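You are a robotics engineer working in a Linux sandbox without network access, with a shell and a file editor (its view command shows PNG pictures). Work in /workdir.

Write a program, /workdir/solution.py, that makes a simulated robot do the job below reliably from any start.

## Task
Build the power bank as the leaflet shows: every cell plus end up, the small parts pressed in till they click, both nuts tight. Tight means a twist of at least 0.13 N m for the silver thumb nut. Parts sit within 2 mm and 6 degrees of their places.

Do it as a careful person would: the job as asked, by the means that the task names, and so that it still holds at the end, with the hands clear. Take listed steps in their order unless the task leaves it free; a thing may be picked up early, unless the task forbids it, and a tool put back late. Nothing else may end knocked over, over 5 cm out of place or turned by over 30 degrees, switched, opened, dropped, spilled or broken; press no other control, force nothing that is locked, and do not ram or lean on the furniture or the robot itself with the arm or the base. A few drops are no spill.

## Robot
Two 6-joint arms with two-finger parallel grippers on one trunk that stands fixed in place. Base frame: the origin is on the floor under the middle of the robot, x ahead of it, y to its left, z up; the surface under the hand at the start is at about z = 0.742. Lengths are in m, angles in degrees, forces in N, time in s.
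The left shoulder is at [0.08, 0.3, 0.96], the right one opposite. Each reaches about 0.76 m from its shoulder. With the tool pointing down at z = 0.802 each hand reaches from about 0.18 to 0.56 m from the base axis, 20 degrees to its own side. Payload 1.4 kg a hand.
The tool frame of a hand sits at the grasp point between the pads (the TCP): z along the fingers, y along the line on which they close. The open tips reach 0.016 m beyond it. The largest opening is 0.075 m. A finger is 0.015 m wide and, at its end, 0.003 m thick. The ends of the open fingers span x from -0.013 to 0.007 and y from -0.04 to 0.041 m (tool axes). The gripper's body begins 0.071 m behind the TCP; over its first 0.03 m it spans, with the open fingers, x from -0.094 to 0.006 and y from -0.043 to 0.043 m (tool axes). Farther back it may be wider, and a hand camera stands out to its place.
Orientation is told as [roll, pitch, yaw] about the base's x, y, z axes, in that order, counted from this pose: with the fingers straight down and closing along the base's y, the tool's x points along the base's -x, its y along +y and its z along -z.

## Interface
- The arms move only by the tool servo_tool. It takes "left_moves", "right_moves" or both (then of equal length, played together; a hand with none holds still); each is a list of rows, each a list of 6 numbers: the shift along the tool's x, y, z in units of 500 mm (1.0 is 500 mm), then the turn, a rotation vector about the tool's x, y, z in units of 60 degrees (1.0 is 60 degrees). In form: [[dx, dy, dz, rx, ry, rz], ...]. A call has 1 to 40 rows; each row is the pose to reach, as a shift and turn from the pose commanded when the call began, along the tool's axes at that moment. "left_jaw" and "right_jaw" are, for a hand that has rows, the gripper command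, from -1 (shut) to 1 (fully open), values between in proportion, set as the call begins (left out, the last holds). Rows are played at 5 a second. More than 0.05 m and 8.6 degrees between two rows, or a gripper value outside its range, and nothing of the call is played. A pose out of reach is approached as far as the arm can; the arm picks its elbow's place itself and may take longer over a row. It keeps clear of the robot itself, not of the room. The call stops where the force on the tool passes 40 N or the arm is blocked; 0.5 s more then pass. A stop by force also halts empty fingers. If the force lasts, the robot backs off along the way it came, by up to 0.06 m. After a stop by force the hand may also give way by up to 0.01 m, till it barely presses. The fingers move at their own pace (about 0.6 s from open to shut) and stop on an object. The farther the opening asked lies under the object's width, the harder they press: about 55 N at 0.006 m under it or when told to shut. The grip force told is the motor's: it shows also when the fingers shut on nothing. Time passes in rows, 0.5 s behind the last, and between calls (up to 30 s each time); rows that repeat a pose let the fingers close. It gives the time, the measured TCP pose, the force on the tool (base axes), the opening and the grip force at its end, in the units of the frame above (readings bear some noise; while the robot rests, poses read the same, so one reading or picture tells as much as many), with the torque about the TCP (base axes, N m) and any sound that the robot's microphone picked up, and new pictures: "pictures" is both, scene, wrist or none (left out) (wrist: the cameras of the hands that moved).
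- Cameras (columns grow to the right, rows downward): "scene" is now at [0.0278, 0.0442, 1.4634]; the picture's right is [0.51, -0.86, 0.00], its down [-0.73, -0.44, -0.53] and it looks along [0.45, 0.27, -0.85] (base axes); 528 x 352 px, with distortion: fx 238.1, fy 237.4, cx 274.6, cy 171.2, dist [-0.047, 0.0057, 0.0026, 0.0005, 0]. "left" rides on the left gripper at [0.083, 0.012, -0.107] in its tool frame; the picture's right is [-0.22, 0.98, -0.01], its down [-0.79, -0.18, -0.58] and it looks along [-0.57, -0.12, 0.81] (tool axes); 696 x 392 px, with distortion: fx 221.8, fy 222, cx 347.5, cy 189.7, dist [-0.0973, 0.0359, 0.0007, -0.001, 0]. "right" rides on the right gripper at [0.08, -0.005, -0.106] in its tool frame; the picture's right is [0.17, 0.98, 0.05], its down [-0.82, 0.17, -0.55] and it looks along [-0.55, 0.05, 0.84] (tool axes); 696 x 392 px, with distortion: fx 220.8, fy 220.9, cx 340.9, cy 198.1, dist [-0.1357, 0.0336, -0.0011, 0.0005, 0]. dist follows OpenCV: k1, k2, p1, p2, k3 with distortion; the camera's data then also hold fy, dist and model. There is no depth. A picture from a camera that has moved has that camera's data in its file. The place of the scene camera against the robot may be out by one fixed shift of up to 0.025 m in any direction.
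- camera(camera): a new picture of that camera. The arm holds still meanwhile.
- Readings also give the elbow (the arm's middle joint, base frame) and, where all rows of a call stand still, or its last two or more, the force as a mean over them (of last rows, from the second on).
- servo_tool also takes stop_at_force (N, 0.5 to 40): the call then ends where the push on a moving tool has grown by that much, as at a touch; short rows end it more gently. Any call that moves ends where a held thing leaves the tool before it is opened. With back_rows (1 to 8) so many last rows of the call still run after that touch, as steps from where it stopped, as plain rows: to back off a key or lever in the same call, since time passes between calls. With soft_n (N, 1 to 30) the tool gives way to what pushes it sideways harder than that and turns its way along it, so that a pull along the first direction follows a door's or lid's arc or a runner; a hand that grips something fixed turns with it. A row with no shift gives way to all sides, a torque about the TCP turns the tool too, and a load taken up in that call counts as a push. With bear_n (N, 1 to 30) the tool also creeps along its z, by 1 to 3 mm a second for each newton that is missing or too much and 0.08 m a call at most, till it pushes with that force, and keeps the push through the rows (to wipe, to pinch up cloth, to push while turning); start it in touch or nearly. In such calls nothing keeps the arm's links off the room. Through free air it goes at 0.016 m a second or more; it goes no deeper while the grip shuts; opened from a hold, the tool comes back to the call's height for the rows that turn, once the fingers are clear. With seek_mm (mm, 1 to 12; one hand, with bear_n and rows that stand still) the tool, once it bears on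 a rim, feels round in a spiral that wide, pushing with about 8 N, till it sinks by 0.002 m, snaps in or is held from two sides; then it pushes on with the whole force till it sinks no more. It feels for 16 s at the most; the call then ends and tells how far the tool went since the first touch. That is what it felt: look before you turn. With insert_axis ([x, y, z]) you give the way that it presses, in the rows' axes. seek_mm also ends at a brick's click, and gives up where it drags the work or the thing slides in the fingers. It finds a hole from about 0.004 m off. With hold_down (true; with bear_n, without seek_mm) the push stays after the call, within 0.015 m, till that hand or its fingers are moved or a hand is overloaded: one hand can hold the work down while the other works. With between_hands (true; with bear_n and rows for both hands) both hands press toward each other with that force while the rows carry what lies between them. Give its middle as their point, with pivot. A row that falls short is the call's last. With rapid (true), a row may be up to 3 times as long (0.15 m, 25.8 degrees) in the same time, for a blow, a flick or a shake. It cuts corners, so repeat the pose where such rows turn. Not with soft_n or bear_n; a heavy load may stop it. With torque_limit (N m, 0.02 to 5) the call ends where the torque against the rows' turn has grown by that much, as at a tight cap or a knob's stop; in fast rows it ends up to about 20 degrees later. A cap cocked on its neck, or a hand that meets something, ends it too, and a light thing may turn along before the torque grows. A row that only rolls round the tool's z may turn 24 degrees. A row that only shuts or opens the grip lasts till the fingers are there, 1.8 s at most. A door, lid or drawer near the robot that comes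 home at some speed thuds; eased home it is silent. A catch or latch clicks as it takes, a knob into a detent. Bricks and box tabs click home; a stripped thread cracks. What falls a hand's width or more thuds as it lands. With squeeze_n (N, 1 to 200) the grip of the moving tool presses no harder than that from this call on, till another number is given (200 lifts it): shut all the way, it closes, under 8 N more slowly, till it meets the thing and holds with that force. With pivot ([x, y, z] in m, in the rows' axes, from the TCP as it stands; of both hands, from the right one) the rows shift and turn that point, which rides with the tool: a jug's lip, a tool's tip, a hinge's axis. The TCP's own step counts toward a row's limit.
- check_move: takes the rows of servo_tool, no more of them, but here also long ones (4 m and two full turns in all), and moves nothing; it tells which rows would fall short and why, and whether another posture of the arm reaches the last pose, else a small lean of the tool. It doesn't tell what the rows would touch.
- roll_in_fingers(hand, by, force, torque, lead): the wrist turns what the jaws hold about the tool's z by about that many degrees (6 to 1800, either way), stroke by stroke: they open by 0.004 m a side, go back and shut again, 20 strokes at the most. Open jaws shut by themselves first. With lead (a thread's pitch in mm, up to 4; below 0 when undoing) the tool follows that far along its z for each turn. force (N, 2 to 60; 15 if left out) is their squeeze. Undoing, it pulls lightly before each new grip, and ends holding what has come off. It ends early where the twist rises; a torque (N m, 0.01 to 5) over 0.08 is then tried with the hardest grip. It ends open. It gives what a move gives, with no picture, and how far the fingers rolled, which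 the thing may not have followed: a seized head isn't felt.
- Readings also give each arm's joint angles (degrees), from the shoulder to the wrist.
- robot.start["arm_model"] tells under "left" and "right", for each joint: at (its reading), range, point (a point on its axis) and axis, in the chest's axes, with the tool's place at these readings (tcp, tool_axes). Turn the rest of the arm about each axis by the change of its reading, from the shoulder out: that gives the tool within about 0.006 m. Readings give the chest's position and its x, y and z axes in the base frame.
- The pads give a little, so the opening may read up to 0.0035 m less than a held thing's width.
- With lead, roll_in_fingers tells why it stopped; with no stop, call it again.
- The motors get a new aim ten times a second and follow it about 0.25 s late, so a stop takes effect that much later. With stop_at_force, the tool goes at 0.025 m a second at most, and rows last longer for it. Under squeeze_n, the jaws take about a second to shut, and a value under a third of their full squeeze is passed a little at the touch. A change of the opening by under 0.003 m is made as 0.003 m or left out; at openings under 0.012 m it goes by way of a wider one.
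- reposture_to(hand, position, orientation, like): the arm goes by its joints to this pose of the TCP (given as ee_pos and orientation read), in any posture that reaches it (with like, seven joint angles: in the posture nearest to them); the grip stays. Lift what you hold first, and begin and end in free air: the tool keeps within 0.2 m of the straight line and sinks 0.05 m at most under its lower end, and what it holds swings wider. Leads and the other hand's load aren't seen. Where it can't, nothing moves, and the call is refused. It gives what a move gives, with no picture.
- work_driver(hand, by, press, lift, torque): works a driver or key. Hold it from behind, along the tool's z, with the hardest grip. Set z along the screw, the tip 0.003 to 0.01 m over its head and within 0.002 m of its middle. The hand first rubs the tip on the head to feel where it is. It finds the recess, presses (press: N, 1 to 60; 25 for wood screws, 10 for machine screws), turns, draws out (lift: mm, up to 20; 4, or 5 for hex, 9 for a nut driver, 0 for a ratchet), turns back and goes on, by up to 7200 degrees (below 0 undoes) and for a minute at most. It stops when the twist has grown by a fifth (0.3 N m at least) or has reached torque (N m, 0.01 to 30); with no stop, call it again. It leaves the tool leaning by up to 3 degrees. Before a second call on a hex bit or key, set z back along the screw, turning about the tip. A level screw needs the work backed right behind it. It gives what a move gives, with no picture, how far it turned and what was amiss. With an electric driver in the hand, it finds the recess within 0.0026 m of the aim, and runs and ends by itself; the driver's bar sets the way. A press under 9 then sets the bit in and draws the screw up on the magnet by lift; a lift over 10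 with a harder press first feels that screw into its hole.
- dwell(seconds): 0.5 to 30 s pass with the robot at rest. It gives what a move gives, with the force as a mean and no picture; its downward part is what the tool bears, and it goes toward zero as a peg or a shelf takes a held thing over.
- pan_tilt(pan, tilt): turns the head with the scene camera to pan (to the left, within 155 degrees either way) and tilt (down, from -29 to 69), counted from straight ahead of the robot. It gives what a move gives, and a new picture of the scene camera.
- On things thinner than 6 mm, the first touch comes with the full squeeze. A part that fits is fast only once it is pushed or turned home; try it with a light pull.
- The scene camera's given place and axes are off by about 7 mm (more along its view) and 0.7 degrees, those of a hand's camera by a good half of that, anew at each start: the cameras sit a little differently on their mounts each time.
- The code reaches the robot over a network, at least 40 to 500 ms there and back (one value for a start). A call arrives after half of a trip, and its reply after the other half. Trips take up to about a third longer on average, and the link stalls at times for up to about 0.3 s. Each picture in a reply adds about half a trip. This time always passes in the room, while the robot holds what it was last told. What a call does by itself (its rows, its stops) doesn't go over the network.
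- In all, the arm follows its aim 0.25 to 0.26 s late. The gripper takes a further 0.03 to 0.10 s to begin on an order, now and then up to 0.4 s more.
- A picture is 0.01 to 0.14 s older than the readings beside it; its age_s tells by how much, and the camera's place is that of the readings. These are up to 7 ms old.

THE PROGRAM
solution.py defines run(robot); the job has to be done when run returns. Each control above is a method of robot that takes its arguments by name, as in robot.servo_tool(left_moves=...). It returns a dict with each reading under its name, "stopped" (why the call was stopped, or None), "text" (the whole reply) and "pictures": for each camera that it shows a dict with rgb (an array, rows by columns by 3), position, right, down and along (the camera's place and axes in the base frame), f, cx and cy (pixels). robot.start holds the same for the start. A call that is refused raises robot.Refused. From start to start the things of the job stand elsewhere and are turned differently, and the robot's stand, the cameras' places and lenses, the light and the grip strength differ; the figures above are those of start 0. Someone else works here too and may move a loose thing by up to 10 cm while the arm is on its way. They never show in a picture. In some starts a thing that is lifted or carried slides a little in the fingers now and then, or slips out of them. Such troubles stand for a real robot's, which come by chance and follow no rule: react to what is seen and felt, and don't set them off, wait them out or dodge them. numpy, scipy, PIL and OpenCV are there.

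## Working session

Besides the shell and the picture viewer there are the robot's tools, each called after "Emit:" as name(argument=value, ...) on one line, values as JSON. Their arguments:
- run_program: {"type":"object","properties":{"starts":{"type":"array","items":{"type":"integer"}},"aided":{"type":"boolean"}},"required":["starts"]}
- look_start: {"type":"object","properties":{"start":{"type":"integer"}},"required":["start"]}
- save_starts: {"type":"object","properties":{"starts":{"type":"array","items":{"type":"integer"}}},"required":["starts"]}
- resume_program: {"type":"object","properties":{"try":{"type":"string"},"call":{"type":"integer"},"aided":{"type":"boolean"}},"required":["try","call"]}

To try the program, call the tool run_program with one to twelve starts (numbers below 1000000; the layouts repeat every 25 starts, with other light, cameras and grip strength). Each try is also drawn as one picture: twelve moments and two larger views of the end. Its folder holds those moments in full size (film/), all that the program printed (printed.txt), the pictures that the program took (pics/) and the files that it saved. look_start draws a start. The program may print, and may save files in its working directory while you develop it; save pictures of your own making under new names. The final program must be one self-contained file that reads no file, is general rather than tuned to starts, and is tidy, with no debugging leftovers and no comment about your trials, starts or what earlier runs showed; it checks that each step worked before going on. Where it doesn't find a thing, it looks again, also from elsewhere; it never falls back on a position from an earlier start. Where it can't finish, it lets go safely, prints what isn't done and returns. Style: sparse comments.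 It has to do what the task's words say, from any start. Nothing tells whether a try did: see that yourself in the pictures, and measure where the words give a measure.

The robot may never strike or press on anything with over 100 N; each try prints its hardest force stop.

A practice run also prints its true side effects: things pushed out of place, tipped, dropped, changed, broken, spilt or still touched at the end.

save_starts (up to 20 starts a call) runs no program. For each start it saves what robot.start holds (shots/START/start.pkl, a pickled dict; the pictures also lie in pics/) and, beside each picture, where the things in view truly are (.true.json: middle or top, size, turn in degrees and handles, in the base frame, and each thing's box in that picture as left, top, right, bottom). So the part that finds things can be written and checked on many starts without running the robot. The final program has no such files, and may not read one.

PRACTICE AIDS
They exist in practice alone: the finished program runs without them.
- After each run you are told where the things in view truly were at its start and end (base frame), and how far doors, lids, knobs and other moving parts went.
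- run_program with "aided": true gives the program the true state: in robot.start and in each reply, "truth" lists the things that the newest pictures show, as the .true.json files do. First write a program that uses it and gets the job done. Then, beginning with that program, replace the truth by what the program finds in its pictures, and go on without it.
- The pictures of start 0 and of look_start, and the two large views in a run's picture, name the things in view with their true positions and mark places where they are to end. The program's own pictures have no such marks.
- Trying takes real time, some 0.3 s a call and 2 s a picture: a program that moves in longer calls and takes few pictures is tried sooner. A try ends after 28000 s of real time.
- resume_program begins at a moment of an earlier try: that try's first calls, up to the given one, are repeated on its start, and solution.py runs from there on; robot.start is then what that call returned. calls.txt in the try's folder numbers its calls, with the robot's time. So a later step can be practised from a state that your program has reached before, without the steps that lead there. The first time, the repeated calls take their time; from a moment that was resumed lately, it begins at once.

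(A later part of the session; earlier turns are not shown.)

```bash
cd /workdir && cat src/60_grasp.py | head -520
```

```text
# ---------------------------------------------------------------- choosing grasps

# Place (x, y), direction and width of each pinch, the heights of the fingertips and of the part there, and a cost.
PINCHES = {
    **dict.fromkeys(("pink cell", "green cell"), [(0, 0, 0, 18, z, z + 10, (55 - z) / 25) for z in (55, 42, 28, 3)]),
    "contact plate": [(x, 0, 0, 44, z, 4, abs(x) / 25 + (z == 0)) for x in (0, -20, 20, -38, 38, -46, 46) for z in (-2.5, 0)],
    "charge board": [(x, 0, 0, 36, z, 2.6, abs(x) / 25 + (z == 0)) for x in (0, -16, 16) for z in (-0.8, 0)],
    "lamp chip": [(0, 0, turn, 18, 1.7, 5, 0) for turn in (0, 90)],
    "port block": [(0, 0, 0, 30, 6, 15, 0), (0, 0, 90, 16, 6, 15, 0)],
    "sleeve": [(x, 0, 0, 54, 52, 70, abs(x) / 25) for x in (0, -20, 20, -40, 40, -50, 50)],
    "top plate": [(x, 0, 0, 54, 0.5, 6, abs(x) / 25) for x in (0, -20, 20, -40, 40, -50, 50)],
    "nut": [(0, 0, 0, 20, 3.8, 13, 0)],
    "button": [(0, 0, 0, 12.3, 7.8, 14, 0)],
    "dome": [(0, 0, 0, 25.8, 7.5, 13.2, 0)],
}
FLAT = "charge board", "lamp chip"
SYMMETRY = {"lamp chip": 4, "port block": 2, "sleeve": 2}
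PAD = MM * np.array([(x, 0, z) for x in np.arange(-9, 6.6, 0.5) for z in np.arange(-5, 14.1, 0.5) if z + abs(x) < 20])
Grasp = collections.namedtuple("Grasp", "T approach width opening cost")
Plan = collections.namedtuple("Plan", "cost thing arm grasp goal")


def grasps(thing):
    """The poses of a hand that pinches the thing as it lies, in the thing's frame."""
    return grasps_from(thing.shape, (0, 0, 1) if thing.upright else tuple(thing.T[2, :3].round(2)))


@functools.lru_cache(4)
def grasps_from(shape, up):
    found, scale, upright = [], shape.scale, up == (0, 0, 1)
    tall = shape.box[1, 2]
    for x, y, turn, width, tip, top, cost in PINCHES[shape.name] + [(0, 0, None, tall + 0.5, 0, tall, 3)]:
        axes = np.array([UP, -UP]) if turn is None else rot(2, np.arange(turn, 360, 15 if shape.round else 180) * DEG)[:, :, 1]
        axes = axes[abs(axes @ up) < 0.14 + 0.1 * (not shape.round)]
        if not len(axes) or upright and top < tall - 6:
            continue
        ahead = unit(np.cross(axes, up))
        frames = pose(np.stack([ahead, axes, np.cross(ahead, axes)], -1), scale * np.array([x, y, (tip + top) / 2]))
        depth = (top - tip) / 2 if upright else np.clip(-((shape.edges[:, :3] - frames[0, :3, 3] / scale) @ up).min() - 1.5, 1, 4.5)
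        twistable = upright and shape.box[1, :2].max() > max(14, 0.6 * width)
        for lean, twist in itertools.product(range(-45, 71, 5), (0, 12, -12, 24, -24, 35, -35) if twistable else (0,)):
            pad = PAD @ tool_axes(0, lean * DEG).T
            z = -depth * scale - pad[:, 2].min()
            touching = pad[(pad[:, 2] + z > -(tip + top) / 2 * scale) & (pad[:, 2] + z < depth * scale)]
            T = pose(tool_axes(0, lean * DEG), (-touching[:, 0].mean(), 0, z))
            opening = width * scale / np.cos(twist * DEG) + 16 * MM * abs(np.tan(twist * DEG)) + 14 * MM
            found += [Grasp(*poses, width * scale, min(opening, 0.075), cost + (lean / 50) ** 2 + abs(twist) / 8)
                      for poses in frames[:, None] @ spin(2, [0, twist * DEG]) @ T if opening < 0.084]
    return found


def alike(shape, T):
    """All poses in which the shape looks the same."""
    count = 24 if shape.round else SYMMETRY.get(shape.name, 1)
    return (T[..., None, :, :] @ spin(2, np.arange(count) * 2 * np.pi / count)).reshape(-1, 4, 4)


def levelled(shape, R):
    """The nearest way for the shape to lie flat."""
    ways = np.r_[[unit(R[2] * [1, 1, 0])] if shape.round else compass(4), [UP, -UP]]
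    return Rotation.align_vectors(UP, R @ ways[np.argmax(ways @ R[2])])[0].as_matrix() @ R


def placings(shape, places, lie):
    return places[:, None] @ spin(2, np.arange(24) * 15 * DEG) @ resting(shape, lie, 0)


def ends(shape):
    return shape.bounds() * [not shape.round, 0, 0]


def aside(shape, T, goal):
    return (apply(T, ends(shape)) - apply(goal, ends(shape)))[:, :2].ravel()


class Handler(Rig):
    """Picks parts up and steers them to their places."""

    STRADDLE, PITCH, TIGHT = 0.034, 0.75 * MM, 0.185
    setbacks = 0

    def strain(self, arm, tools, lift, thing, slant=0.25):
        """A cost that grows as the tool poses, also when lifted, near the arm's limits; endless where the hand has no room."""
        outer = np.r_[apply(arm.calibration.mount, corners((-0.023, -0.023, -0.03), (0.023, 0.023, 0))),
                      corners(*PALM[1]), [(-0.044, 0, -0.2), (0.02, 0, -0.12)]]
        costs = np.full(tools.shape[:-2], np.inf)
        fine = (abs(tools[..., 2, 1]) < slant) & ((tools[..., 2, :3] @ outer.T).min(-1) + tools[..., 2, 3] > self.scene.level)
        room = np.minimum(*(arm.room(arm.joints(shift(z=z) @ tools[fine])) for z in (0, lift)))
        fine[fine] = room > 0
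        costs[fine] = np.where(self.scene.inside(apply(tools[fine], outer), thing).any(-1), np.inf,
                               3 * np.exp(-room[room > 0] / (7 * DEG)) + 0.6 * abs(tools[fine][:, 2, 1]) / slant ** 2)
        return costs

    def choose_grasp(self, thing, goal, release, hover):
        """The cheapest plan to take the thing to the goal, over which the hand works between two heights."""
        shape, rooms, options = thing.shape, {}, []
        candidates, goals = grasps(thing), alike(shape, goal)
        poses, approaches = np.reshape([grasp[:2] for grasp in candidates], (-1, 2, 4, 4)).swapaxes(0, 1)

        def crowding(arm, T, gap):
            key = arm, round(gap, 3), T.round(3).tobytes()
            if key not in rooms:
                rooms[key] = self.clearance(arm, arm.joints(T), arm.hand(gap, (None, None)), [thing])
            return 1.5 * np.exp(-rooms[key] / (4 * MM)) if rooms[key] > -MM else np.inf

        for arm in self.arms:
            picking = self.strain(arm, thing.T @ approaches, (20 if "cell" in shape.name else 5) * MM, thing)
            picking += [grasp.cost for grasp in candidates] + RANDOM.uniform(0, min(self.setbacks, 3), len(poses))
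            costs = picking + 1.5 * self.strain(arm, shift(z=release) @ goals[:, None] @ poses, hover - release, thing)
            options += [Plan(costs[i, k], thing, arm, candidates[k], goals[i]) for i, k in np.argwhere(costs < 16)]
        best = Plan(np.inf, thing, None, None, None)
        for cost, _, arm, grasp, T in sorted(options, key=lambda plan: plan.cost):
            if cost > best.cost:
                break
            cost += crowding(arm, thing.T @ grasp.approach, grasp.opening)
            if cost < best.cost:
                cost += crowding(arm, shift(z=release) @ T @ grasp.T, grasp.width + 0.005)
                turned = moved(shift(z=3 * MM) @ thing.T @ grasp.approach @ inv(grasp.T), shape.balls())
                if cost < best.cost and (np.allclose(grasp.T, grasp.approach) or self.scene.clearance(turned, [thing]) > 0):
                    best = Plan(cost, thing, arm, grasp, T)
        return best

    def ease(self, thing, spots, candidates, costs):
        """For each spot, the least cost of holding the thing there in one of the grasps, whose other costs are given by arm."""
        total = np.full(spots.shape[:-2], np.inf)
        for arm in self.arms:
            level = [self.strain(arm, spots[::-(len(spots) // 5 + 1)] @ grasp.T, 0, thing).min() if cost < 16 else np.inf
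                     for grasp, cost in zip(candidates, costs[arm])]
            for k in np.argsort(costs[arm] + level)[:min(12, np.isfinite(level).sum())]:
                total = np.minimum(total, costs[arm][k] + self.strain(arm, spots @ candidates[k].T, 5 * MM, thing))
        return total

    def choose_stopover(self, thing, task=None, lie=np.eye(3), avoid=None):
        """A plan that sets the thing down where a new grasp can go on with the task; its cost covers both."""
        shape, start, candidates, places = thing.shape, thing.T, grasps(thing), self.scene.free_spots(thing)
        spots, rests = (placings(shape, places, R) for R in (lie, levelled(shape, lie)))
        best = Plan(np.inf, thing, None, None, None)
        if not candidates or not len(spots):
            return best
        _, approaches, _, _, own = (np.array(column) for column in zip(*candidates))
        remoteness = sum(norm(spots[..., :2, 3] - arm.base[:2]) for arm in self.arms)
        costs = self.ease(thing, spots, candidates, {arm: own + self.strain(arm, start @ approaches, 5 * MM, thing) for arm in self.arms})
        costs += 3 * remoteness + RANDOM.uniform(0, 0.5, costs.shape)
        if avoid:
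            costs[norm(spots[..., :3, 3] - avoid.middle) < 0.15] = np.inf
        if task:
            (goal, release, hover), rested = task, Thing(shape, rests[0, 0])
            turns = len(alike(shape, start)) if rested.upright else 1
            candidates = grasps(rested)[::24 if turns == 24 else 1]
            poses, _, _, _, own = (np.array(column) for column in zip(*candidates))
            tools = shift(z=release) @ alike(shape, goal)[:, None] @ poses
            going = self.ease(thing, rests, candidates, {arm: own + self.strain(arm, tools, hover - release, thing).min(0) for arm in self.arms})
            costs += np.min([np.roll(going, k, 1) for k in range(0, 24, 24 // turns)], axis=0, initial=30)
        for tried in range(25):
            k = np.unravel_index(costs.argmin(), costs.shape)
            if costs[k] == np.inf or (tried > 5 and (best.cost < 30 or best.arm is None)):
                break
            costs += 3 * np.exp(-norm(spots[..., :3, 3] - spots[k][:3, 3]) / 0.05 - norm(spots[..., :3, 0] - spots[k][:3, 0]) * (not shape.round))
            plan = self.choose_grasp(thing, spots[k], MM, 8 * MM)
            thing.T = rests[k]
            onward = min(self.choose_grasp(thing, *task).cost, 30 + 20 * remoteness[k]) if task and plan.arm else 3 * remoteness[k]
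            thing.T = start
            best = min(best, plan._replace(cost=plan.cost + onward), key=lambda plan: plan.cost)
        return best

    def choose_turn(self, thing):
        """A plan that sets the thing down nearer to upright, or else as it lies at a better place for that."""
        def lies(tilt):
            return [rot(axis, sign * tilt * DEG) for axis in (0, 1) for sign in (1, -1)][:1 if shape.round or not tilt else 4]

        def task(tilt):
            few = places[[abs(norm((places[:, :3, 3] - arm.base)[:, :2]) - reach).argmin() for arm in self.arms for reach in (0.22, 0.42)]]
            return np.array([placings(shape, few, lie)[:, ::2] for lie in lies(tilt)]), MM, 8 * MM

        shape, places = thing.shape, self.scene.free_spots(thing)
        tilts, onward = (0,) if "cell" in shape.name else (0, 10, 18), None
        if thing.T[2, 2] < -0.5:
            tilts, onward = ((90, 100), task(10)) if len(shape.lies) > 2 else ((60, 70, 80), None)
        for tilt in tilts:
            plan = min((self.choose_stopover(thing, onward, lie) for lie in lies(tilt)), key=lambda plan: plan.cost)
            if plan.arm:
                return plan
        return self.choose_stopover(thing, task(tilts[-1]), levelled(shape, thing.T[:3, :3]))

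    def remoteness(self, point):
        return min(norm((point - arm.base)[:2]) for arm in self.arms)

    def settle(self, arm, goal, miss, tries=6):
        """Steers the joints to the goal till the miss, in shares of what is allowed, is small enough."""
        aim, T = arm.aim_for(goal), arm.tool_at(goal)
        way = arm.trail(arm.line(T))
        self.make_room(arm, [goal])
        for k in range(tries):
            self.follow(arm, way + arm.shiver(aim))
            self.look(arm)
            arm.bias += 0.15 * np.clip(aim - arm.reading - arm.bias, -0.3 * DEG, 0.3 * DEG)
            trace("   miss", (arm.tool - T)[:3, 3] / MM, round(miss(), 1), round(arm.view.support))
            if miss() < 1 + 0.2 * k:
                break
            aim, way = aim + arm.towards(T) / min(1.2 + 0.4 * k, 2), []

    def confirm(self, arm, thing, near=False):
        """Makes sure that the thing still lies where it was seen; from near, the hand's shadow leaves less to judge by."""
        views, before = [self.look(arm)], thing.T
        others = [other for other in self.scene.things if other is not thing]
        fit([thing.doubt(1.5 if near else 3, 0.5, 0.5, 3)], views, others)
        rating = likeness(thing, views, others)(thing.T[None], 0)[0]
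        placed = arm.view.support > 40
        searches = 0 if near or thing.reviewed and placed else 1 if thing.reviewed else 2
        for flat, turn, gain, least in [(5, 6, 1.15, 0.15), (15, 15, 1.4, 0.3)][:searches]:
            if rating < 0.4:
                rival = Thing(thing.shape, before).doubt(flat, 0.5, 0.5, turn)
                better = search(rival, views, others, 400)
                if better > max(gain * rating, least):
                    fit([rival.doubt(2, 0.5, 0.5, 3)], views, others)
                    thing.T, rating = rival.T, better
        trace("  seen", (thing.T - before)[:3, 3] / MM, round(rating, 2), round(thing.agreement, 2), round(arm.view.support))
        if rating < 0.15 * thing.shape.plainness and not near and not thing.reviewed:
            self.lose(thing, "is no longer where it was")
        if norm(thing.T[:3, 3] - before[:3, 3]) > (4 if near or placed else 7) * MM:
            self.unsure.append(thing)
            raise Trouble(f"the {thing} has moved")
        thing.reviewed = False

    def pick(self, plan):
        _, thing, arm, grasp, _ = plan
        above = self.rise(arm, arm.joints(thing.T @ grasp.approach), arm.hand(grasp.opening), [thing])
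        self.travel(arm, above[min(3, len(above) - 1)], grasp.opening)
        self.focus = thing
        self.confirm(arm, thing)
        T = thing.T @ grasp.approach
        allowed = MM * np.array([1.5, 1.5, 1.5 if T[2, 3] > self.scene.level + 0.05 and thing.radius > 0.03 else 0.6])
        self.steer(arm, thing, T, allowed)
        self.confirm(arm, thing, near=True)
        self.focus = None
        for rows, squeeze in (9, 6), (3, 30):
            arm.play([arm.aim] * rows, gap=0, squeeze_n=squeeze)
        trace("  gap", arm.gap / MM, round(grasp.width / MM, 1))
        if not -4 * MM < arm.gap - grasp.width < 2 * MM:
            self.follow(arm, [arm.aim] * 4, gap=max(grasp.opening, arm.gap + 8 * MM))
            self.back_off(arm, thing)
            self.lose(thing, "was not caught well")
        # The shutting fingers centre the part and turn it into line.
        grip = inv(self.look(arm).tool) @ thing.T
        pinch = grip @ grasp.T
        grip = shift(y=-pinch[1, 3]) @ about(pinch[:3, 3], cv2.Rodrigues(np.cross(pinch[:3, 1], [0, 1, 0]))[0]) @ grip
        arm.held, arm.grip, arm.sure_grip, arm.width = thing, grip, grip, arm.gap
        self.gauge(arm, slips=[(0.5, 0.5)])
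        arm.sure_grip = arm.grip

    def gauge(self, arm, base=None, slips=((1.5, 2), (4, 8))):
        """Finds the held part, and with both cameras the base that it goes on, in new pictures."""
< truncated lines 255-287 >
...      def landing():
            return arm.swung(arm.q, (T - arm.tool)[2, 3])

        self.settle(arm, arm.swung(arm.joints(T), height), lambda: norm((arm.tool_at(landing()) - T)[:2, 3]) / tolerance)
        touch = arm.aim + landing() - arm.q
        for way, slack in (1, 0.6 * MM), (-1, 1.8 * MM), (1, 1.5 * MM):
            lead = 0.35 * DEG
            while way * (arm.tool - T)[2, 3] > slack:
                if lead > 1.4 * DEG:
                    return
                self.follow(arm, np.linspace(arm.aim, touch + way * lead * SHOULDER_ONLY, 3 if lead > 0.4 * DEG else 7))
                lead += np.clip(way * (landing() - arm.q)[1], 0.1 * DEG, 0.3 * DEG)

    def steer(self, arm, thing, T, allowed):
        """Brings the open hand to a pose about the thing, within what is allowed along the base's axes."""
        def miss():
            return (abs(arm.tool - T)[:3, 3] / allowed).max()

        self.settle(arm, arm.joints(T), miss, 3)
        if miss() > np.interp(arm.q[2] / DEG, (35, 55), (2.2, 1.5)):
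            self.descend(arm, T)
            trace("   sunk", (arm.tool - T)[:3, 3] / MM)
        if abs(arm.tool - T)[:3, 3].max() > (5 + 0.5 * self.setbacks) * MM:
            self.back_off(arm, thing)
            self.unsure += self.scene.neighbours(thing)
            raise Trouble(f"the hand does not get to the {thing}")

    def line_up(self, arm, goal, tolerance, hover=3.5 * MM):
        """Brings the held part to where the shoulder alone can lower it into the pose; returns the aim for that."""
        held = arm.held

        def landing(q):
            return arm.swung(q, (goal - arm.tool_at(q) @ arm.grip)[2, 3])

        def miss(q):
            return aside(held.shape, arm.tool_at(landing(q)) @ arm.grip, goal)

        self.settle(arm, arm.swung(arm.joints(goal @ inv(arm.grip)), hover),
                    lambda: max(abs(miss(arm.q)).max(), abs(held.T[2, 3] - goal[2, 3] - hover)) / (2.5 * MM))
        self.trim(arm, miss, tolerance)
        return arm.aim + landing(arm.q) - arm.q

    def lower(self, arm, touch, height):
        """Lowers the shoulder past the aim for a touch, against its friction, till the tool has sunk by the height."""
        down, level = arm.swung(arm.q, -MM) - arm.q, arm.tool[2, 3] - height
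        for lead in DEG * np.array([0.9, 1.25, 1.6]):
            self.follow(arm, np.linspace(arm.aim, touch + 4 * down + lead * SHOULDER_ONLY, 7))
            if arm.tool[2, 3] < level + 0.7 * MM:
                break

    def enter(self, arm, seat, entry, play, attempt):
        """Lines the held part up over its seat, whose mouth is at the height entry, and tells whether it went in."""
        def inside(least=2 * MM):
            self.look(arm)
            depth = goal[2, 3] - apply(held.T, ends(held.shape))[:, 2].max()
            trace("   depth", offset(seat.at(entry), held.T) / np.repeat([MM, DEG], 3), arm.force, knack)
            beside = abs(aside(held.shape, held.T, goal)).max()
            if shallow:
                return arm.clicked or depth > -2 * MM and beside < (3.5 if knack == "hook" or seat.name in FLAT else 2) * MM
            return depth > least and beside < play + (3 if peg else 1.5) * MM

        held, goal, nut = arm.held, seat.at(entry), seat.name == "nut"
        peg, shallow = held.shape.round and held.small, entry < 2.5 * MM
        knack = "hook" if shallow and attempt % 2 or peg and not nut and attempt % 3 != 1 else "seek" if peg else "stir"
        if knack == "hook" and self.hook(arm, seat.at(0.4 * entry) if shallow else goal):
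            return inside()
        touch = self.line_up(arm, goal, max(0.6 * play, 0.5 * MM))
        self.lower(arm, touch, (held.T - goal)[2, 3])
        if not shallow and inside():
            return True
        sinking = np.arange(-2, 9 if attempt or peg else 4.5, 0.16)[:, None] * (arm.swung(arm.q, -MM) - arm.q)
        self.follow(arm, arm.stir(touch, 2.2 + 0.08 * attempt, len(sinking)) + sinking)
        if peg and not inside() and not arm.play([arm.aim] * 3, bear_n=6, seek_mm=3, insert_axis=(-arm.tool[2, :3]).tolist()):
            arm.let_up(self.robot.dwell(seconds=0.5))
        # A nut sinks so little onto its stud that the cameras may not see it.
        return inside((1.2 - 0.8 * attempt) * MM) if nut else inside()

    def hook(self, arm, goal):
        """Slides the tilted part along till its lowest point catches in the seat, and rights it; tells whether there was room."""
        def tool(back, tilt):
            turn = about(apply(goal, corner), cv2.Rodrigues(np.cross(UP, way) * tilt * slope)[0])
            return shift(*-3.5 * MM * back * way) @ turn @ goal @ inv(arm.grip)

        shape, k = arm.held.shape, np.arange(49)
        half = shape.bounds()[1] * [1, 1, 0]
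        if shape.round:
            slope, ways = 14 * DEG, np.outer([1, -1], unit(np.cross(arm.tool[:3, 1], UP))) @ goal[:3, :3]
        else:
            slope, ways = min(2.2 * MM / half[:2].min(), 11 * DEG), compass(8)[1::2]
        for way in RANDOM.permutation(ways):
            corner, way = half * (way if shape.round else np.sign(way)), goal[:3, :3] @ way
            tools = np.array([tool(*stage) for stage in zip(np.interp(k, [6, 15], [1, 0]), np.interp(k, [22, 38], [1, 0]))])
            path, start = arm.joints(tools), tools[0] @ arm.grip
            if arm.room(path).min() > 3 * DEG and self.can_hold(arm, shift(z=2.5 * MM) @ start):
                touch = self.line_up(arm, start, 0.7 * MM)
                self.lower(arm, touch, (arm.held.T - start)[2, 3])
                forces = np.outer(np.interp(k, [8, 20, 38, 46], [0, 2.2, 2.2, 0.5]), way) - 6 * UP
                aims = [q - path[0] + arm.yielding(q, apply(goal, corner), force) for q, force in zip(path, forces)]
                self.follow(arm, arm.stir(touch, 1.3, 48) + aims[1:])
                return True
        return False

    def slide(self, arm, seat, height):
        """Moves the held part straight up or down, with a trembling wrist."""
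        way = arm.trail(arm.line(shift(z=height - seat.miss(arm.held)[1]) @ arm.tool, 1.2 * MM))
        self.follow(arm, [aim + (-1) ** k * 1.5 * arm.STICTION * WRIST_ONLY for k, aim in enumerate(way)] + way[-1:])
        self.look(arm)

    def can_hold(self, arm, goal, room=0.0):
        q = arm.joints(goal @ inv(arm.grip))
        return arm.room(q) > -2 * DEG and self.clearance(arm, q, arm.hand(load=(None, None))) > room

    def set_aside(self, arm):
        """Sets the held thing down on a free spot nearby, upright if the grip allows it."""
        thing = arm.held
        for lift, lie in itertools.product((0, 8 * MM, 20 * MM), (np.eye(3), (arm.tool @ arm.grip)[:3, :3])):
            spots = placings(thing.shape, self.scene.free_spots(thing), lie).reshape(-1, 4, 4)
            costs = self.strain(arm, shift(z=lift) @ spots @ inv(arm.grip), 0.01, thing)
            costs += 4 * norm(spots[:, :3, 3] - thing.middle) - 200 * spots[:, 2, 3] * (not lift)
            for k in np.argsort(costs)[:min(300, np.isfinite(costs).sum())]:
                if self.can_hold(arm, shift(z=4 * MM + lift) @ spots[k]):
                    self.unsure.append(thing)
                    return self.set_down(arm, spots[k])
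        raise Trouble(f"there is no room to set the {thing} down")

    def set_down(self, arm, goal):
        self.travel(arm, arm.joints(shift(z=8 * MM) @ goal @ inv(arm.grip)))
        self.follow(arm, arm.shiver(arm.aim_for(arm.joints(shift(z=8 * MM) @ goal @ inv(arm.grip)))))
        self.gauge(arm)
        self.follow(arm, arm.trail(arm.line(shift(z=goal[2, 3] - arm.held.T[2, 3] - 2 * MM) @ arm.tool, 1.5 * MM)))
        self.gauge(arm)
        thing = arm.held
        ground = goal[2, 3] - thing.shape.reach(-goal[2, :3])
        thing.T = shift(*thing.middle[:2]) @ spin(2, heading(thing.T @ inv(goal))) @ resting(thing.shape, levelled(thing.shape, goal[:3, :3]), ground)
        self.let_go(arm)

    def let_go(self, arm):
        thing, width = arm.held, arm.gap
        gaps = [min(width + extra, 0.075) for extra in (0.014, 0.01, 0.006)]
        gap = next((g for g in gaps if self.clearance(arm, arm.q, arm.hand(g, (None, None))) > MM), gaps[-1])
        arm.held = None
        self.follow(arm, [arm.aim] * 4, gap=gap)
        self.back_off(arm, thing)

    def back_off(self, arm, thing):
        self.follow(arm, arm.trail(self.rise(arm, arm.q, arm.hand(), [thing])[1:4]))

    def choose_touch(self, thing, spots, force, roll=0, ways=np.zeros((1, 3)), depth=0.4 * MM):
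        """The cost, the arm and the tool poses with which the shut fingers, reaching below the spots by the depth, push them along the ways."""
        grid = np.array(list(itertools.product(range(0, 360, 10), range(-20, 71, 5), range(-roll, roll + 1, 22))))
        grid = grid + bool(roll) * RANDOM.uniform(-1, 1, grid.shape) * [5, 2.5, 11]
        R = tool_axes(grid[:, 0] * DEG, grid[:, 1] * DEG) @ rot(2, grid[:, 2] * DEG)
        tips = np.concatenate([np.linspace(hull[:4], hull[4:], 6) for hull in hand_hulls(0)[[3, 4, 9, 10]]]).reshape(-1, 3) @ np.swapaxes(R, 1, 2)
        level = tips[..., 2:].min(1, keepdims=True) + depth
        weights = np.swapaxes(np.exp(tips @ ways.T / MM) * (tips[..., 2:] < level), 1, 2)
        weights /= weights.sum(2, keepdims=True)
        tools = pose(R[:, None], spots - weights @ tips * [1, 1, 0] - level * UP)
        breadth = norm(np.sqrt(weights[:, 0]) * ((tips - weights[:, :1] @ tips) @ np.cross(UP, ways[0])))
        costs = np.array([self.strain(arm, tools, 0.01, thing, 1).max(1) + 2 * norm(arm.tool[:3, 3] - spots[0]) for arm in self.arms])
        costs += (grid[:, 1] / 35) ** 2 + abs(grid[:, 2]) / 200 + 12 * np.exp(-(breadth / (3 * MM)) ** 2) * thing.small
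        for i, k in list(zip(*np.unravel_index(np.argsort(costs, None), costs.shape)))[:min(500, np.isfinite(costs).sum())]:
            arm = self.arms[i]
            if all(arm.room(q + arm.yielding(q, spot, -force * UP)) > 0
                   and self.clearance(arm, arm.swung(q, -3 * MM * bool(roll)), arm.hand(0), [thing]) > (1.5 - min(self.setbacks, 3)) * MM
                   for q, spot in zip(arm.joints(tools[k]), spots)):
                return costs[i, k], arm, tools[k]
        return np.inf, None, None

    def touch_down(self, arm, T, height=7 * MM, tolerance=1.2 * MM):
        self.travel(arm, arm.swung(arm.joints(T), height + 5 * MM), 0)
        self.look(arm)
        self.descend(arm, T, height, tolerance)

    def press(self, thing, top, way):
        """Pushes the thing down with shut fingers, after drawing it along the way if there is one; tells whether it clicked."""
        spot = apply(thing.T, top) + 3 * MM * way
        _, arm, tools = self.choose_touch(thing, spot[None], 35)
        if arm is None:
            raise Trouble(f"no hand can press the {thing}")
        self.touch_down(arm, tools[0])
        arm.heard = ""
        if way.any():
            forces = np.outer(np.interp(np.arange(36), [3, 22, 28, 33], [0, 2.4, 2.4, 0]), way) - 5 * UP
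            self.follow(arm, arm.stir(arm.aim_for(arm.q), 1.3, 36) + arm.yielding(arm.q, spot, forces))
            trace("   rubbed", way, arm.heard, self.look(arm).tool[:3, 3] / MM - tools[0, :3, 3] / MM)
        clicked = arm.clicked or self.push(arm, spot)
        self.back_off(arm, thing)
        return clicked

    def pulls(self, thing):
        """Ways to shove a small thing along, or to draw it under a fingertip: a cost, its poses, and the touch."""
        top = np.array([*thing.middle[:2], thing.reach(UP)])
        for way, length in itertools.product(compass(24), (0.02, 0.03, 0.045, 0.065, 0.09, 0.12)):
            moves = pose(p=np.linspace(0, length, 6)[:, None] * way)
            last = self.remoteness(top + length * way)
            if last < max(self.remoteness(top) - 0.012, 0.55):
                bare = sample(self.scene.bare, (top[:2] + moves[:, :2, 3] - self.scene.AREA[0]) / Mosaic.PITCH) > 0.012
                cost = 40 * length * (3 - 2 * bare.mean()) + 100 * max(last - 0.65, 0) + 8 * (last > 0.668)
                start = np.interp(self.remoteness(top), (0.725, 0.742), (-5 * MM, 5 * MM))
                yield cost + 1, moves @ thing.T, dict(spots=top + np.linspace(start, length + 3 * MM, 6)[:, None] * way, force=2.5)
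                if self.remoteness(top - 0.1 * way) < 0.765:
                    spots = top + (np.linspace(-9 * MM, length, 6) - top @ way - thing.reach(-way))[:, None] * way
                    yield cost, moves @ thing.T, dict(spots=spots, force=1.2, ways=way[None], depth=top[2] + thing.reach(-UP) - 4.5 * MM)

    def swings(self, thing):
        """Ways to turn a long thing by a push at one end, likewise."""
        (x, y, tall), lift = thing.shape.bounds()[1], thing.T[2, 3] - self.scene.level
        for angle, end in itertools.product(DEG * np.array([25, -25, 40, -40, 55, -55, 70, -70]), (1, -1)):
            pivot, side = apply(thing.T, (-end * x * (0.15 if lift > 7 * MM else 0.7), 0, 0)), end * np.sign(angle)
            poses = np.array([about(pivot, R) @ thing.T for R in rot(2, np.linspace(0, angle, 5))])
            spots = apply(np.r_[[thing.T @ shift(y=-side * 9 * MM)], poses], [(end * (x - 10 * MM), -side * y, tall - 2 * MM)])[:, 0]
            ways = side * poses[[0, *range(5)], :3, 1]
            outward = self.remoteness(spots[2]) > self.remoteness(spots[1])
            if outward and tall > 0.02:
                spots[:, 2] = self.scene.level + 0.03
            depth = np.clip(spots[0, 2] - self.scene.level - 5 * MM, MM, 0.025 if outward else 0.012)
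            yield 3 * abs(angle) + 7 * outward, poses, dict(spots=spots, force=1.2 * (tall < 0.02), ways=ways, depth=depth)

    def choose_coax(self, thing, bound=np.inf):
        """The cheapest way under the bound to shift the thing with a fingertip: its cost, and what coax needs."""
        compact = thing.shape.round or thing.small
        start, skip, options, best = thing.T, [thing, *self.scene.risers[:0 if compact else None]], [], (bound,)
        for cost, poses, touch in sorted(self.pulls(thing) if compact else self.swings(thing), key=lambda way: way[0]):
            rooms = [self.scene.clearance(moved(T, thing.shape.balls()), skip, False) for T in (start, *poses)]
            if min(rooms) > min(rooms[0] - MM, 2 * MM) and len(options) < 70 and cost + 3 < bound:
                thing.T, cost = poses[-1], cost + RANDOM.uniform(0, min(0.4 * self.setbacks ** 2, 3))
                options.append((cost + min(self.choose_grasp(thing, thing.T, MM, MM).cost, 30) / 2, thing.T, touch))
                thing.T = start
        for cost, end, touch in sorted(options, key=lambda option: option[0]):
            if cost + (15 if thing.small and "ways" not in touch else 3) < best[0]:
                touching, arm, tools = self.choose_touch(thing, roll=110, **touch)
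                best = min(best, (cost + touching, arm, tools, end, touch["force"]), key=lambda option: option[0])
        return best
```

```bash
cd /workdir && sed -n 253,290p src/60_grasp.py; echo ......; sed -n 520,630p src/60_grasp.py
```

```text
    def gauge(self, arm, base=None, slips=((1.5, 2), (4, 8))):
        """Finds the held part, and with both cameras the base that it goes on, in new pictures."""
        views, held, things, trials = [self.look(a) for a in (arm, arm.partner)[:2 if base else 1]], arm.held, self.scene.things, []
        if base:
            before = base.T
            fit([base.doubt(0.7, 0.1, 0.01, 0.7)], views, things, loose_views=True)
            self.scene.move_stack(base, before)
        for slide, swing in slips:
            lever = adjoint(inv(arm.grip)) * np.r_[MM * np.array([slide, 0.6, slide]), DEG * np.array([0.7, swing, 0.7])]
            held.T, held.cov = arm.view.tool @ arm.sure_grip, lever @ lever.T
            rating = search(held, views, things, colour_weight=0.6)
            trials.append((0.89 * rating - 0.03 if trials else rating, held.T, held.cov, bool(trials)))
            if rating > 0.6:
                break
        held.rating, held.T, held.cov, slid = max(trials, key=lambda trial: trial[0])
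        fit([held], views, things, (2, 1.5))
        trace("   gauge", offset(arm.sure_grip, inv(arm.view.tool) @ held.T) / np.repeat([MM, DEG], 3), [round(100 * t[0]) for t in trials], round(held.agreement, 2), base and (offset(before, base.T)[[0, 1, 5]] / [MM, MM, DEG], round(float(base.agreement), 2), [len(outline(v, held, things)[0]) for v in views], round(norm(views[1].eye - held.middle), 2)))
        arm.locate()
        arm.grip = inv(arm.tool) @ held.T
        if slid and held.rating > 0.3 or base and likeness(held, views[1:], things, 0.6)(held.T[None], 0)[0] > 0.35:
            arm.sure_grip = arm.grip

    def trim(self, arm, miss, tolerance):
        """Steers by the wrist alone, which moves finest, till the miss is within the tolerance."""
        for k in range(5):
            now, step = miss(arm.q), arm.wrist_step(miss)
            trace("    trim", now[:4] / MM, round(arm.view.support))
            if abs(now).max() < tolerance * (1 + 0.15 * k) or abs(miss(arm.q + step) - now).max() < tolerance / 2:
                break
            self.follow(arm, arm.shiver(arm.aim + np.clip(step * (0.7 if k else 0.95), -1.5 * DEG, 1.5 * DEG), WRIST_ONLY))
            self.look(arm)

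    def descend(self, arm, T, height=7 * MM, tolerance=1.2 * MM):
        """Takes aim from above, and lets the shoulder alone sink till the tool is at the pose or rests on something."""
        def landing():
            return arm.swung(arm.q, (T - arm.tool)[2, 3])

        self.settle(arm, arm.swung(arm.joints(T), height), lambda: norm((arm.tool_at(landing()) - T)[:2, 3]) / tolerance)
......

    def coax(self, thing, arm, tools, end, force):
        """Moves the shut fingers along, bearing on the thing or on the ground with the force."""
        trace("coax", thing, arm.side, (end - thing.T)[:2, 3] / MM, force, arm.joints(tools[0]) / DEG, round(np.arccos(-tools[0, 2, 2]) / DEG), round(self.remoteness(end[:3, 3]), 3))
        self.focus = thing
        self.unsure += [thing, *self.scene.neighbours(thing)]
        self.touch_down(arm, tools[0], np.clip(thing.reach(UP) - tools[0, 2, 3] + 0.02, 0.012, 0.022), 1.8 * MM)
        way = arm.way(np.concatenate([np.linspace(a, b, 4, endpoint=False) for a, b in zip(tools, tools[1:])] + [tools[-1:]]))
        weight = [arm.yielding(q, thing.middle, -force * UP) for q in way]
        self.follow(arm, [arm.aim_for(way[0]) + weight[0]] * 2)
        self.follow(arm, np.add(arm.trail(way), weight))
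        thing.origin, thing.T = thing.middle, end
        self.follow(arm, arm.trail([arm.swung(arm.q, z * MM) for z in (5, 12, 20, 28)]))

    def push(self, arm, spot, forces=(8, 15, 21, 27, 33), **options):
        """Pushes down at the spot, harder and harder, and tells whether something clicked."""
        q, arm.heard, extra = arm.q, "", np.zeros(3)
        for force in forces:
            stopped = arm.play(np.linspace(arm.aim, arm.aim_for(q) + arm.yielding(q, spot, extra - force * UP), 6), **options)
            extra += [0.3, 0.3, 0.7] * np.clip(arm.force - force * UP, -4, 4)
            trace("   press", force, arm.force, arm.heard)
            if arm.clicked or stopped:
                break
        self.follow(arm, np.linspace(arm.aim, arm.aim_for(q) + arm.yielding(q, spot, -2.0 * arm.clicked * UP), 8))
        return arm.clicked

    def choose_stroke(self, nut):
        """The arm, and its grasps on the nut one after another, for the longest clockwise stroke."""
        options = []
        for arm, grasp in itertools.product(self.arms, grasps(nut)[::24]):
            if grasp.T[0, 2] > np.sin(12 * DEG):
                outward = np.arctan2(*apply(inv(nut.T), arm.base)[1::-1]) + np.pi
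                poses = spin(2, outward - np.arange(-112, 113, 7) * DEG) @ grasp.T
                joints = arm.joints(nut.T @ poses)
                free = [arm.room(q) > 3 * DEG and self.clearance(arm, q, arm.hand(self.STRADDLE), [nut]) > 3 * MM for q in joints]
                for good, cost in (free, 9), (free & (joints[:, 2] > 45 * DEG), 0):
                    runs = [list(run) for fine, run in itertools.groupby(range(len(poses)), good.__getitem__) if fine]
                    cost += 3 * grasp.T[0, 2] + RANDOM.uniform(0, 3 * self.setbacks)
                    options += [(len(run) - cost, arm, poses[run]) for run in runs if len(run) > 3]
        if not options:
            raise Trouble("no hand can turn the nut")
        return max(options, key=lambda option: option[0])[1:]

    def straddle(self, arm, nut, grasp):
        T = nut.T @ grasp
        if norm(offset(arm.tool, T) / np.repeat([6 * MM, 20 * DEG], 3)) > 1:
            self.travel(arm, arm.swung(arm.joints(T), 0.018), self.STRADDLE)
            self.look(arm)
        self.steer(arm, nut, T, 1.1 * MM)

    def stroke(self, arm, tools, squeeze):
        """Turns with a grip so light that it slips on a snug nut, and swings back open."""
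        way = arm.way(tools)
        slid_off = arm.play([arm.aim] * 7 + arm.trail(way), gap=0, squeeze_n=squeeze) or arm.gap < 15 * MM
        back = way[:norm(way - arm.q).argmin() + 1][::-1]
        trace("  stroke", round(arm.gap / MM, 1), (arm.tool - tools[-1])[:3, 3] / MM)
        self.follow(arm, [arm.aim] * 4 + arm.trail([*back, back[-1]]), gap=self.STRADDLE)
        return not slid_off

    def twist_home(self, arm, nut, grasp, angle):
        """Turns the nut in small steps with a hard grip, by the angle at most, and returns the twist that it took."""
        def twist(step):
            turned.append(turned[-1] + step)
            self.follow(arm, arm.trail([arm.way(about(nut.middle, rot(2, -turned[-1])) @ start)] * 3))
            return (arm.torque + np.cross(arm.tool[:3, 3] - nut.middle, arm.force))[2]

        def gripped():
            return abs(arm.gap / nut.shape.scale - 18.8) < 3

        def taken():
            return max(np.mean(twists[-3:]) - 0.035, np.mean(twists[-6:]), twists[-1] - 0.2) - friction

        self.straddle(arm, nut, grasp)
        start, turned = arm.tool, [0]
        friction = np.mean([twist(2.5 * DEG) for _ in range(4)][1:])
        twists = [friction] * 6
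        self.follow(arm, [arm.aim] * 7, gap=0, squeeze_n=60)
        while gripped() and turned[-1] < angle and taken() < self.TIGHT:
            twists.append(twist(DEG * (2.5 if len(twists) < 8 or twists[-1] > friction + 0.12 else 5)))
        trace("  twist", round(friction, 2), np.round((np.array(twists[4:]) - friction) * 100), round(arm.gap / MM))
        result = taken() if gripped() else 0.05
        self.follow(arm, [arm.aim_for(arm.q)] * 2)
        self.follow(arm, [arm.aim] * 4, gap=self.STRADDLE)
        return result

    def screw(self, nut, seat, height):
        """Spins the nut down from the given height over its seat, and tells whether it came tight."""
        nut.T, twist = seat.at(), 0.0
        arm, poses = self.choose_stroke(nut)
        self.make_room(arm, arm.joints(nut.T @ poses))
        advance = self.PITCH * 7 * (len(poses) - 1) / 360
        for squeeze in 8, *[12] * 9:
            misses = 0
            for k in range(int(max(height, 0.7 * MM) / advance) + 1 if twist < 0.04 else 0):
                left = max(height - (k + 1) * advance, 0)
                nut.T = seat.at(left)
                if misses or k % 5 == 0:
                    self.straddle(arm, nut, poses[0])
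                misses = 0 if self.stroke(arm, nut.T @ poses, squeeze) else misses + 1
                if misses > (3 if left > 1.5 * MM else 0):
                    break
            first = RANDOM.integers(len(poses) // 2)
            nut.T, height = seat.at(), 0
            twist = self.twist_home(arm, nut, poses[first], 7 * DEG * (len(poses) - 1 - first))
            if twist >= self.TIGHT or misses > 3:
                break
        self.back_off(arm, nut)
        return twist >= self.TIGHT
```

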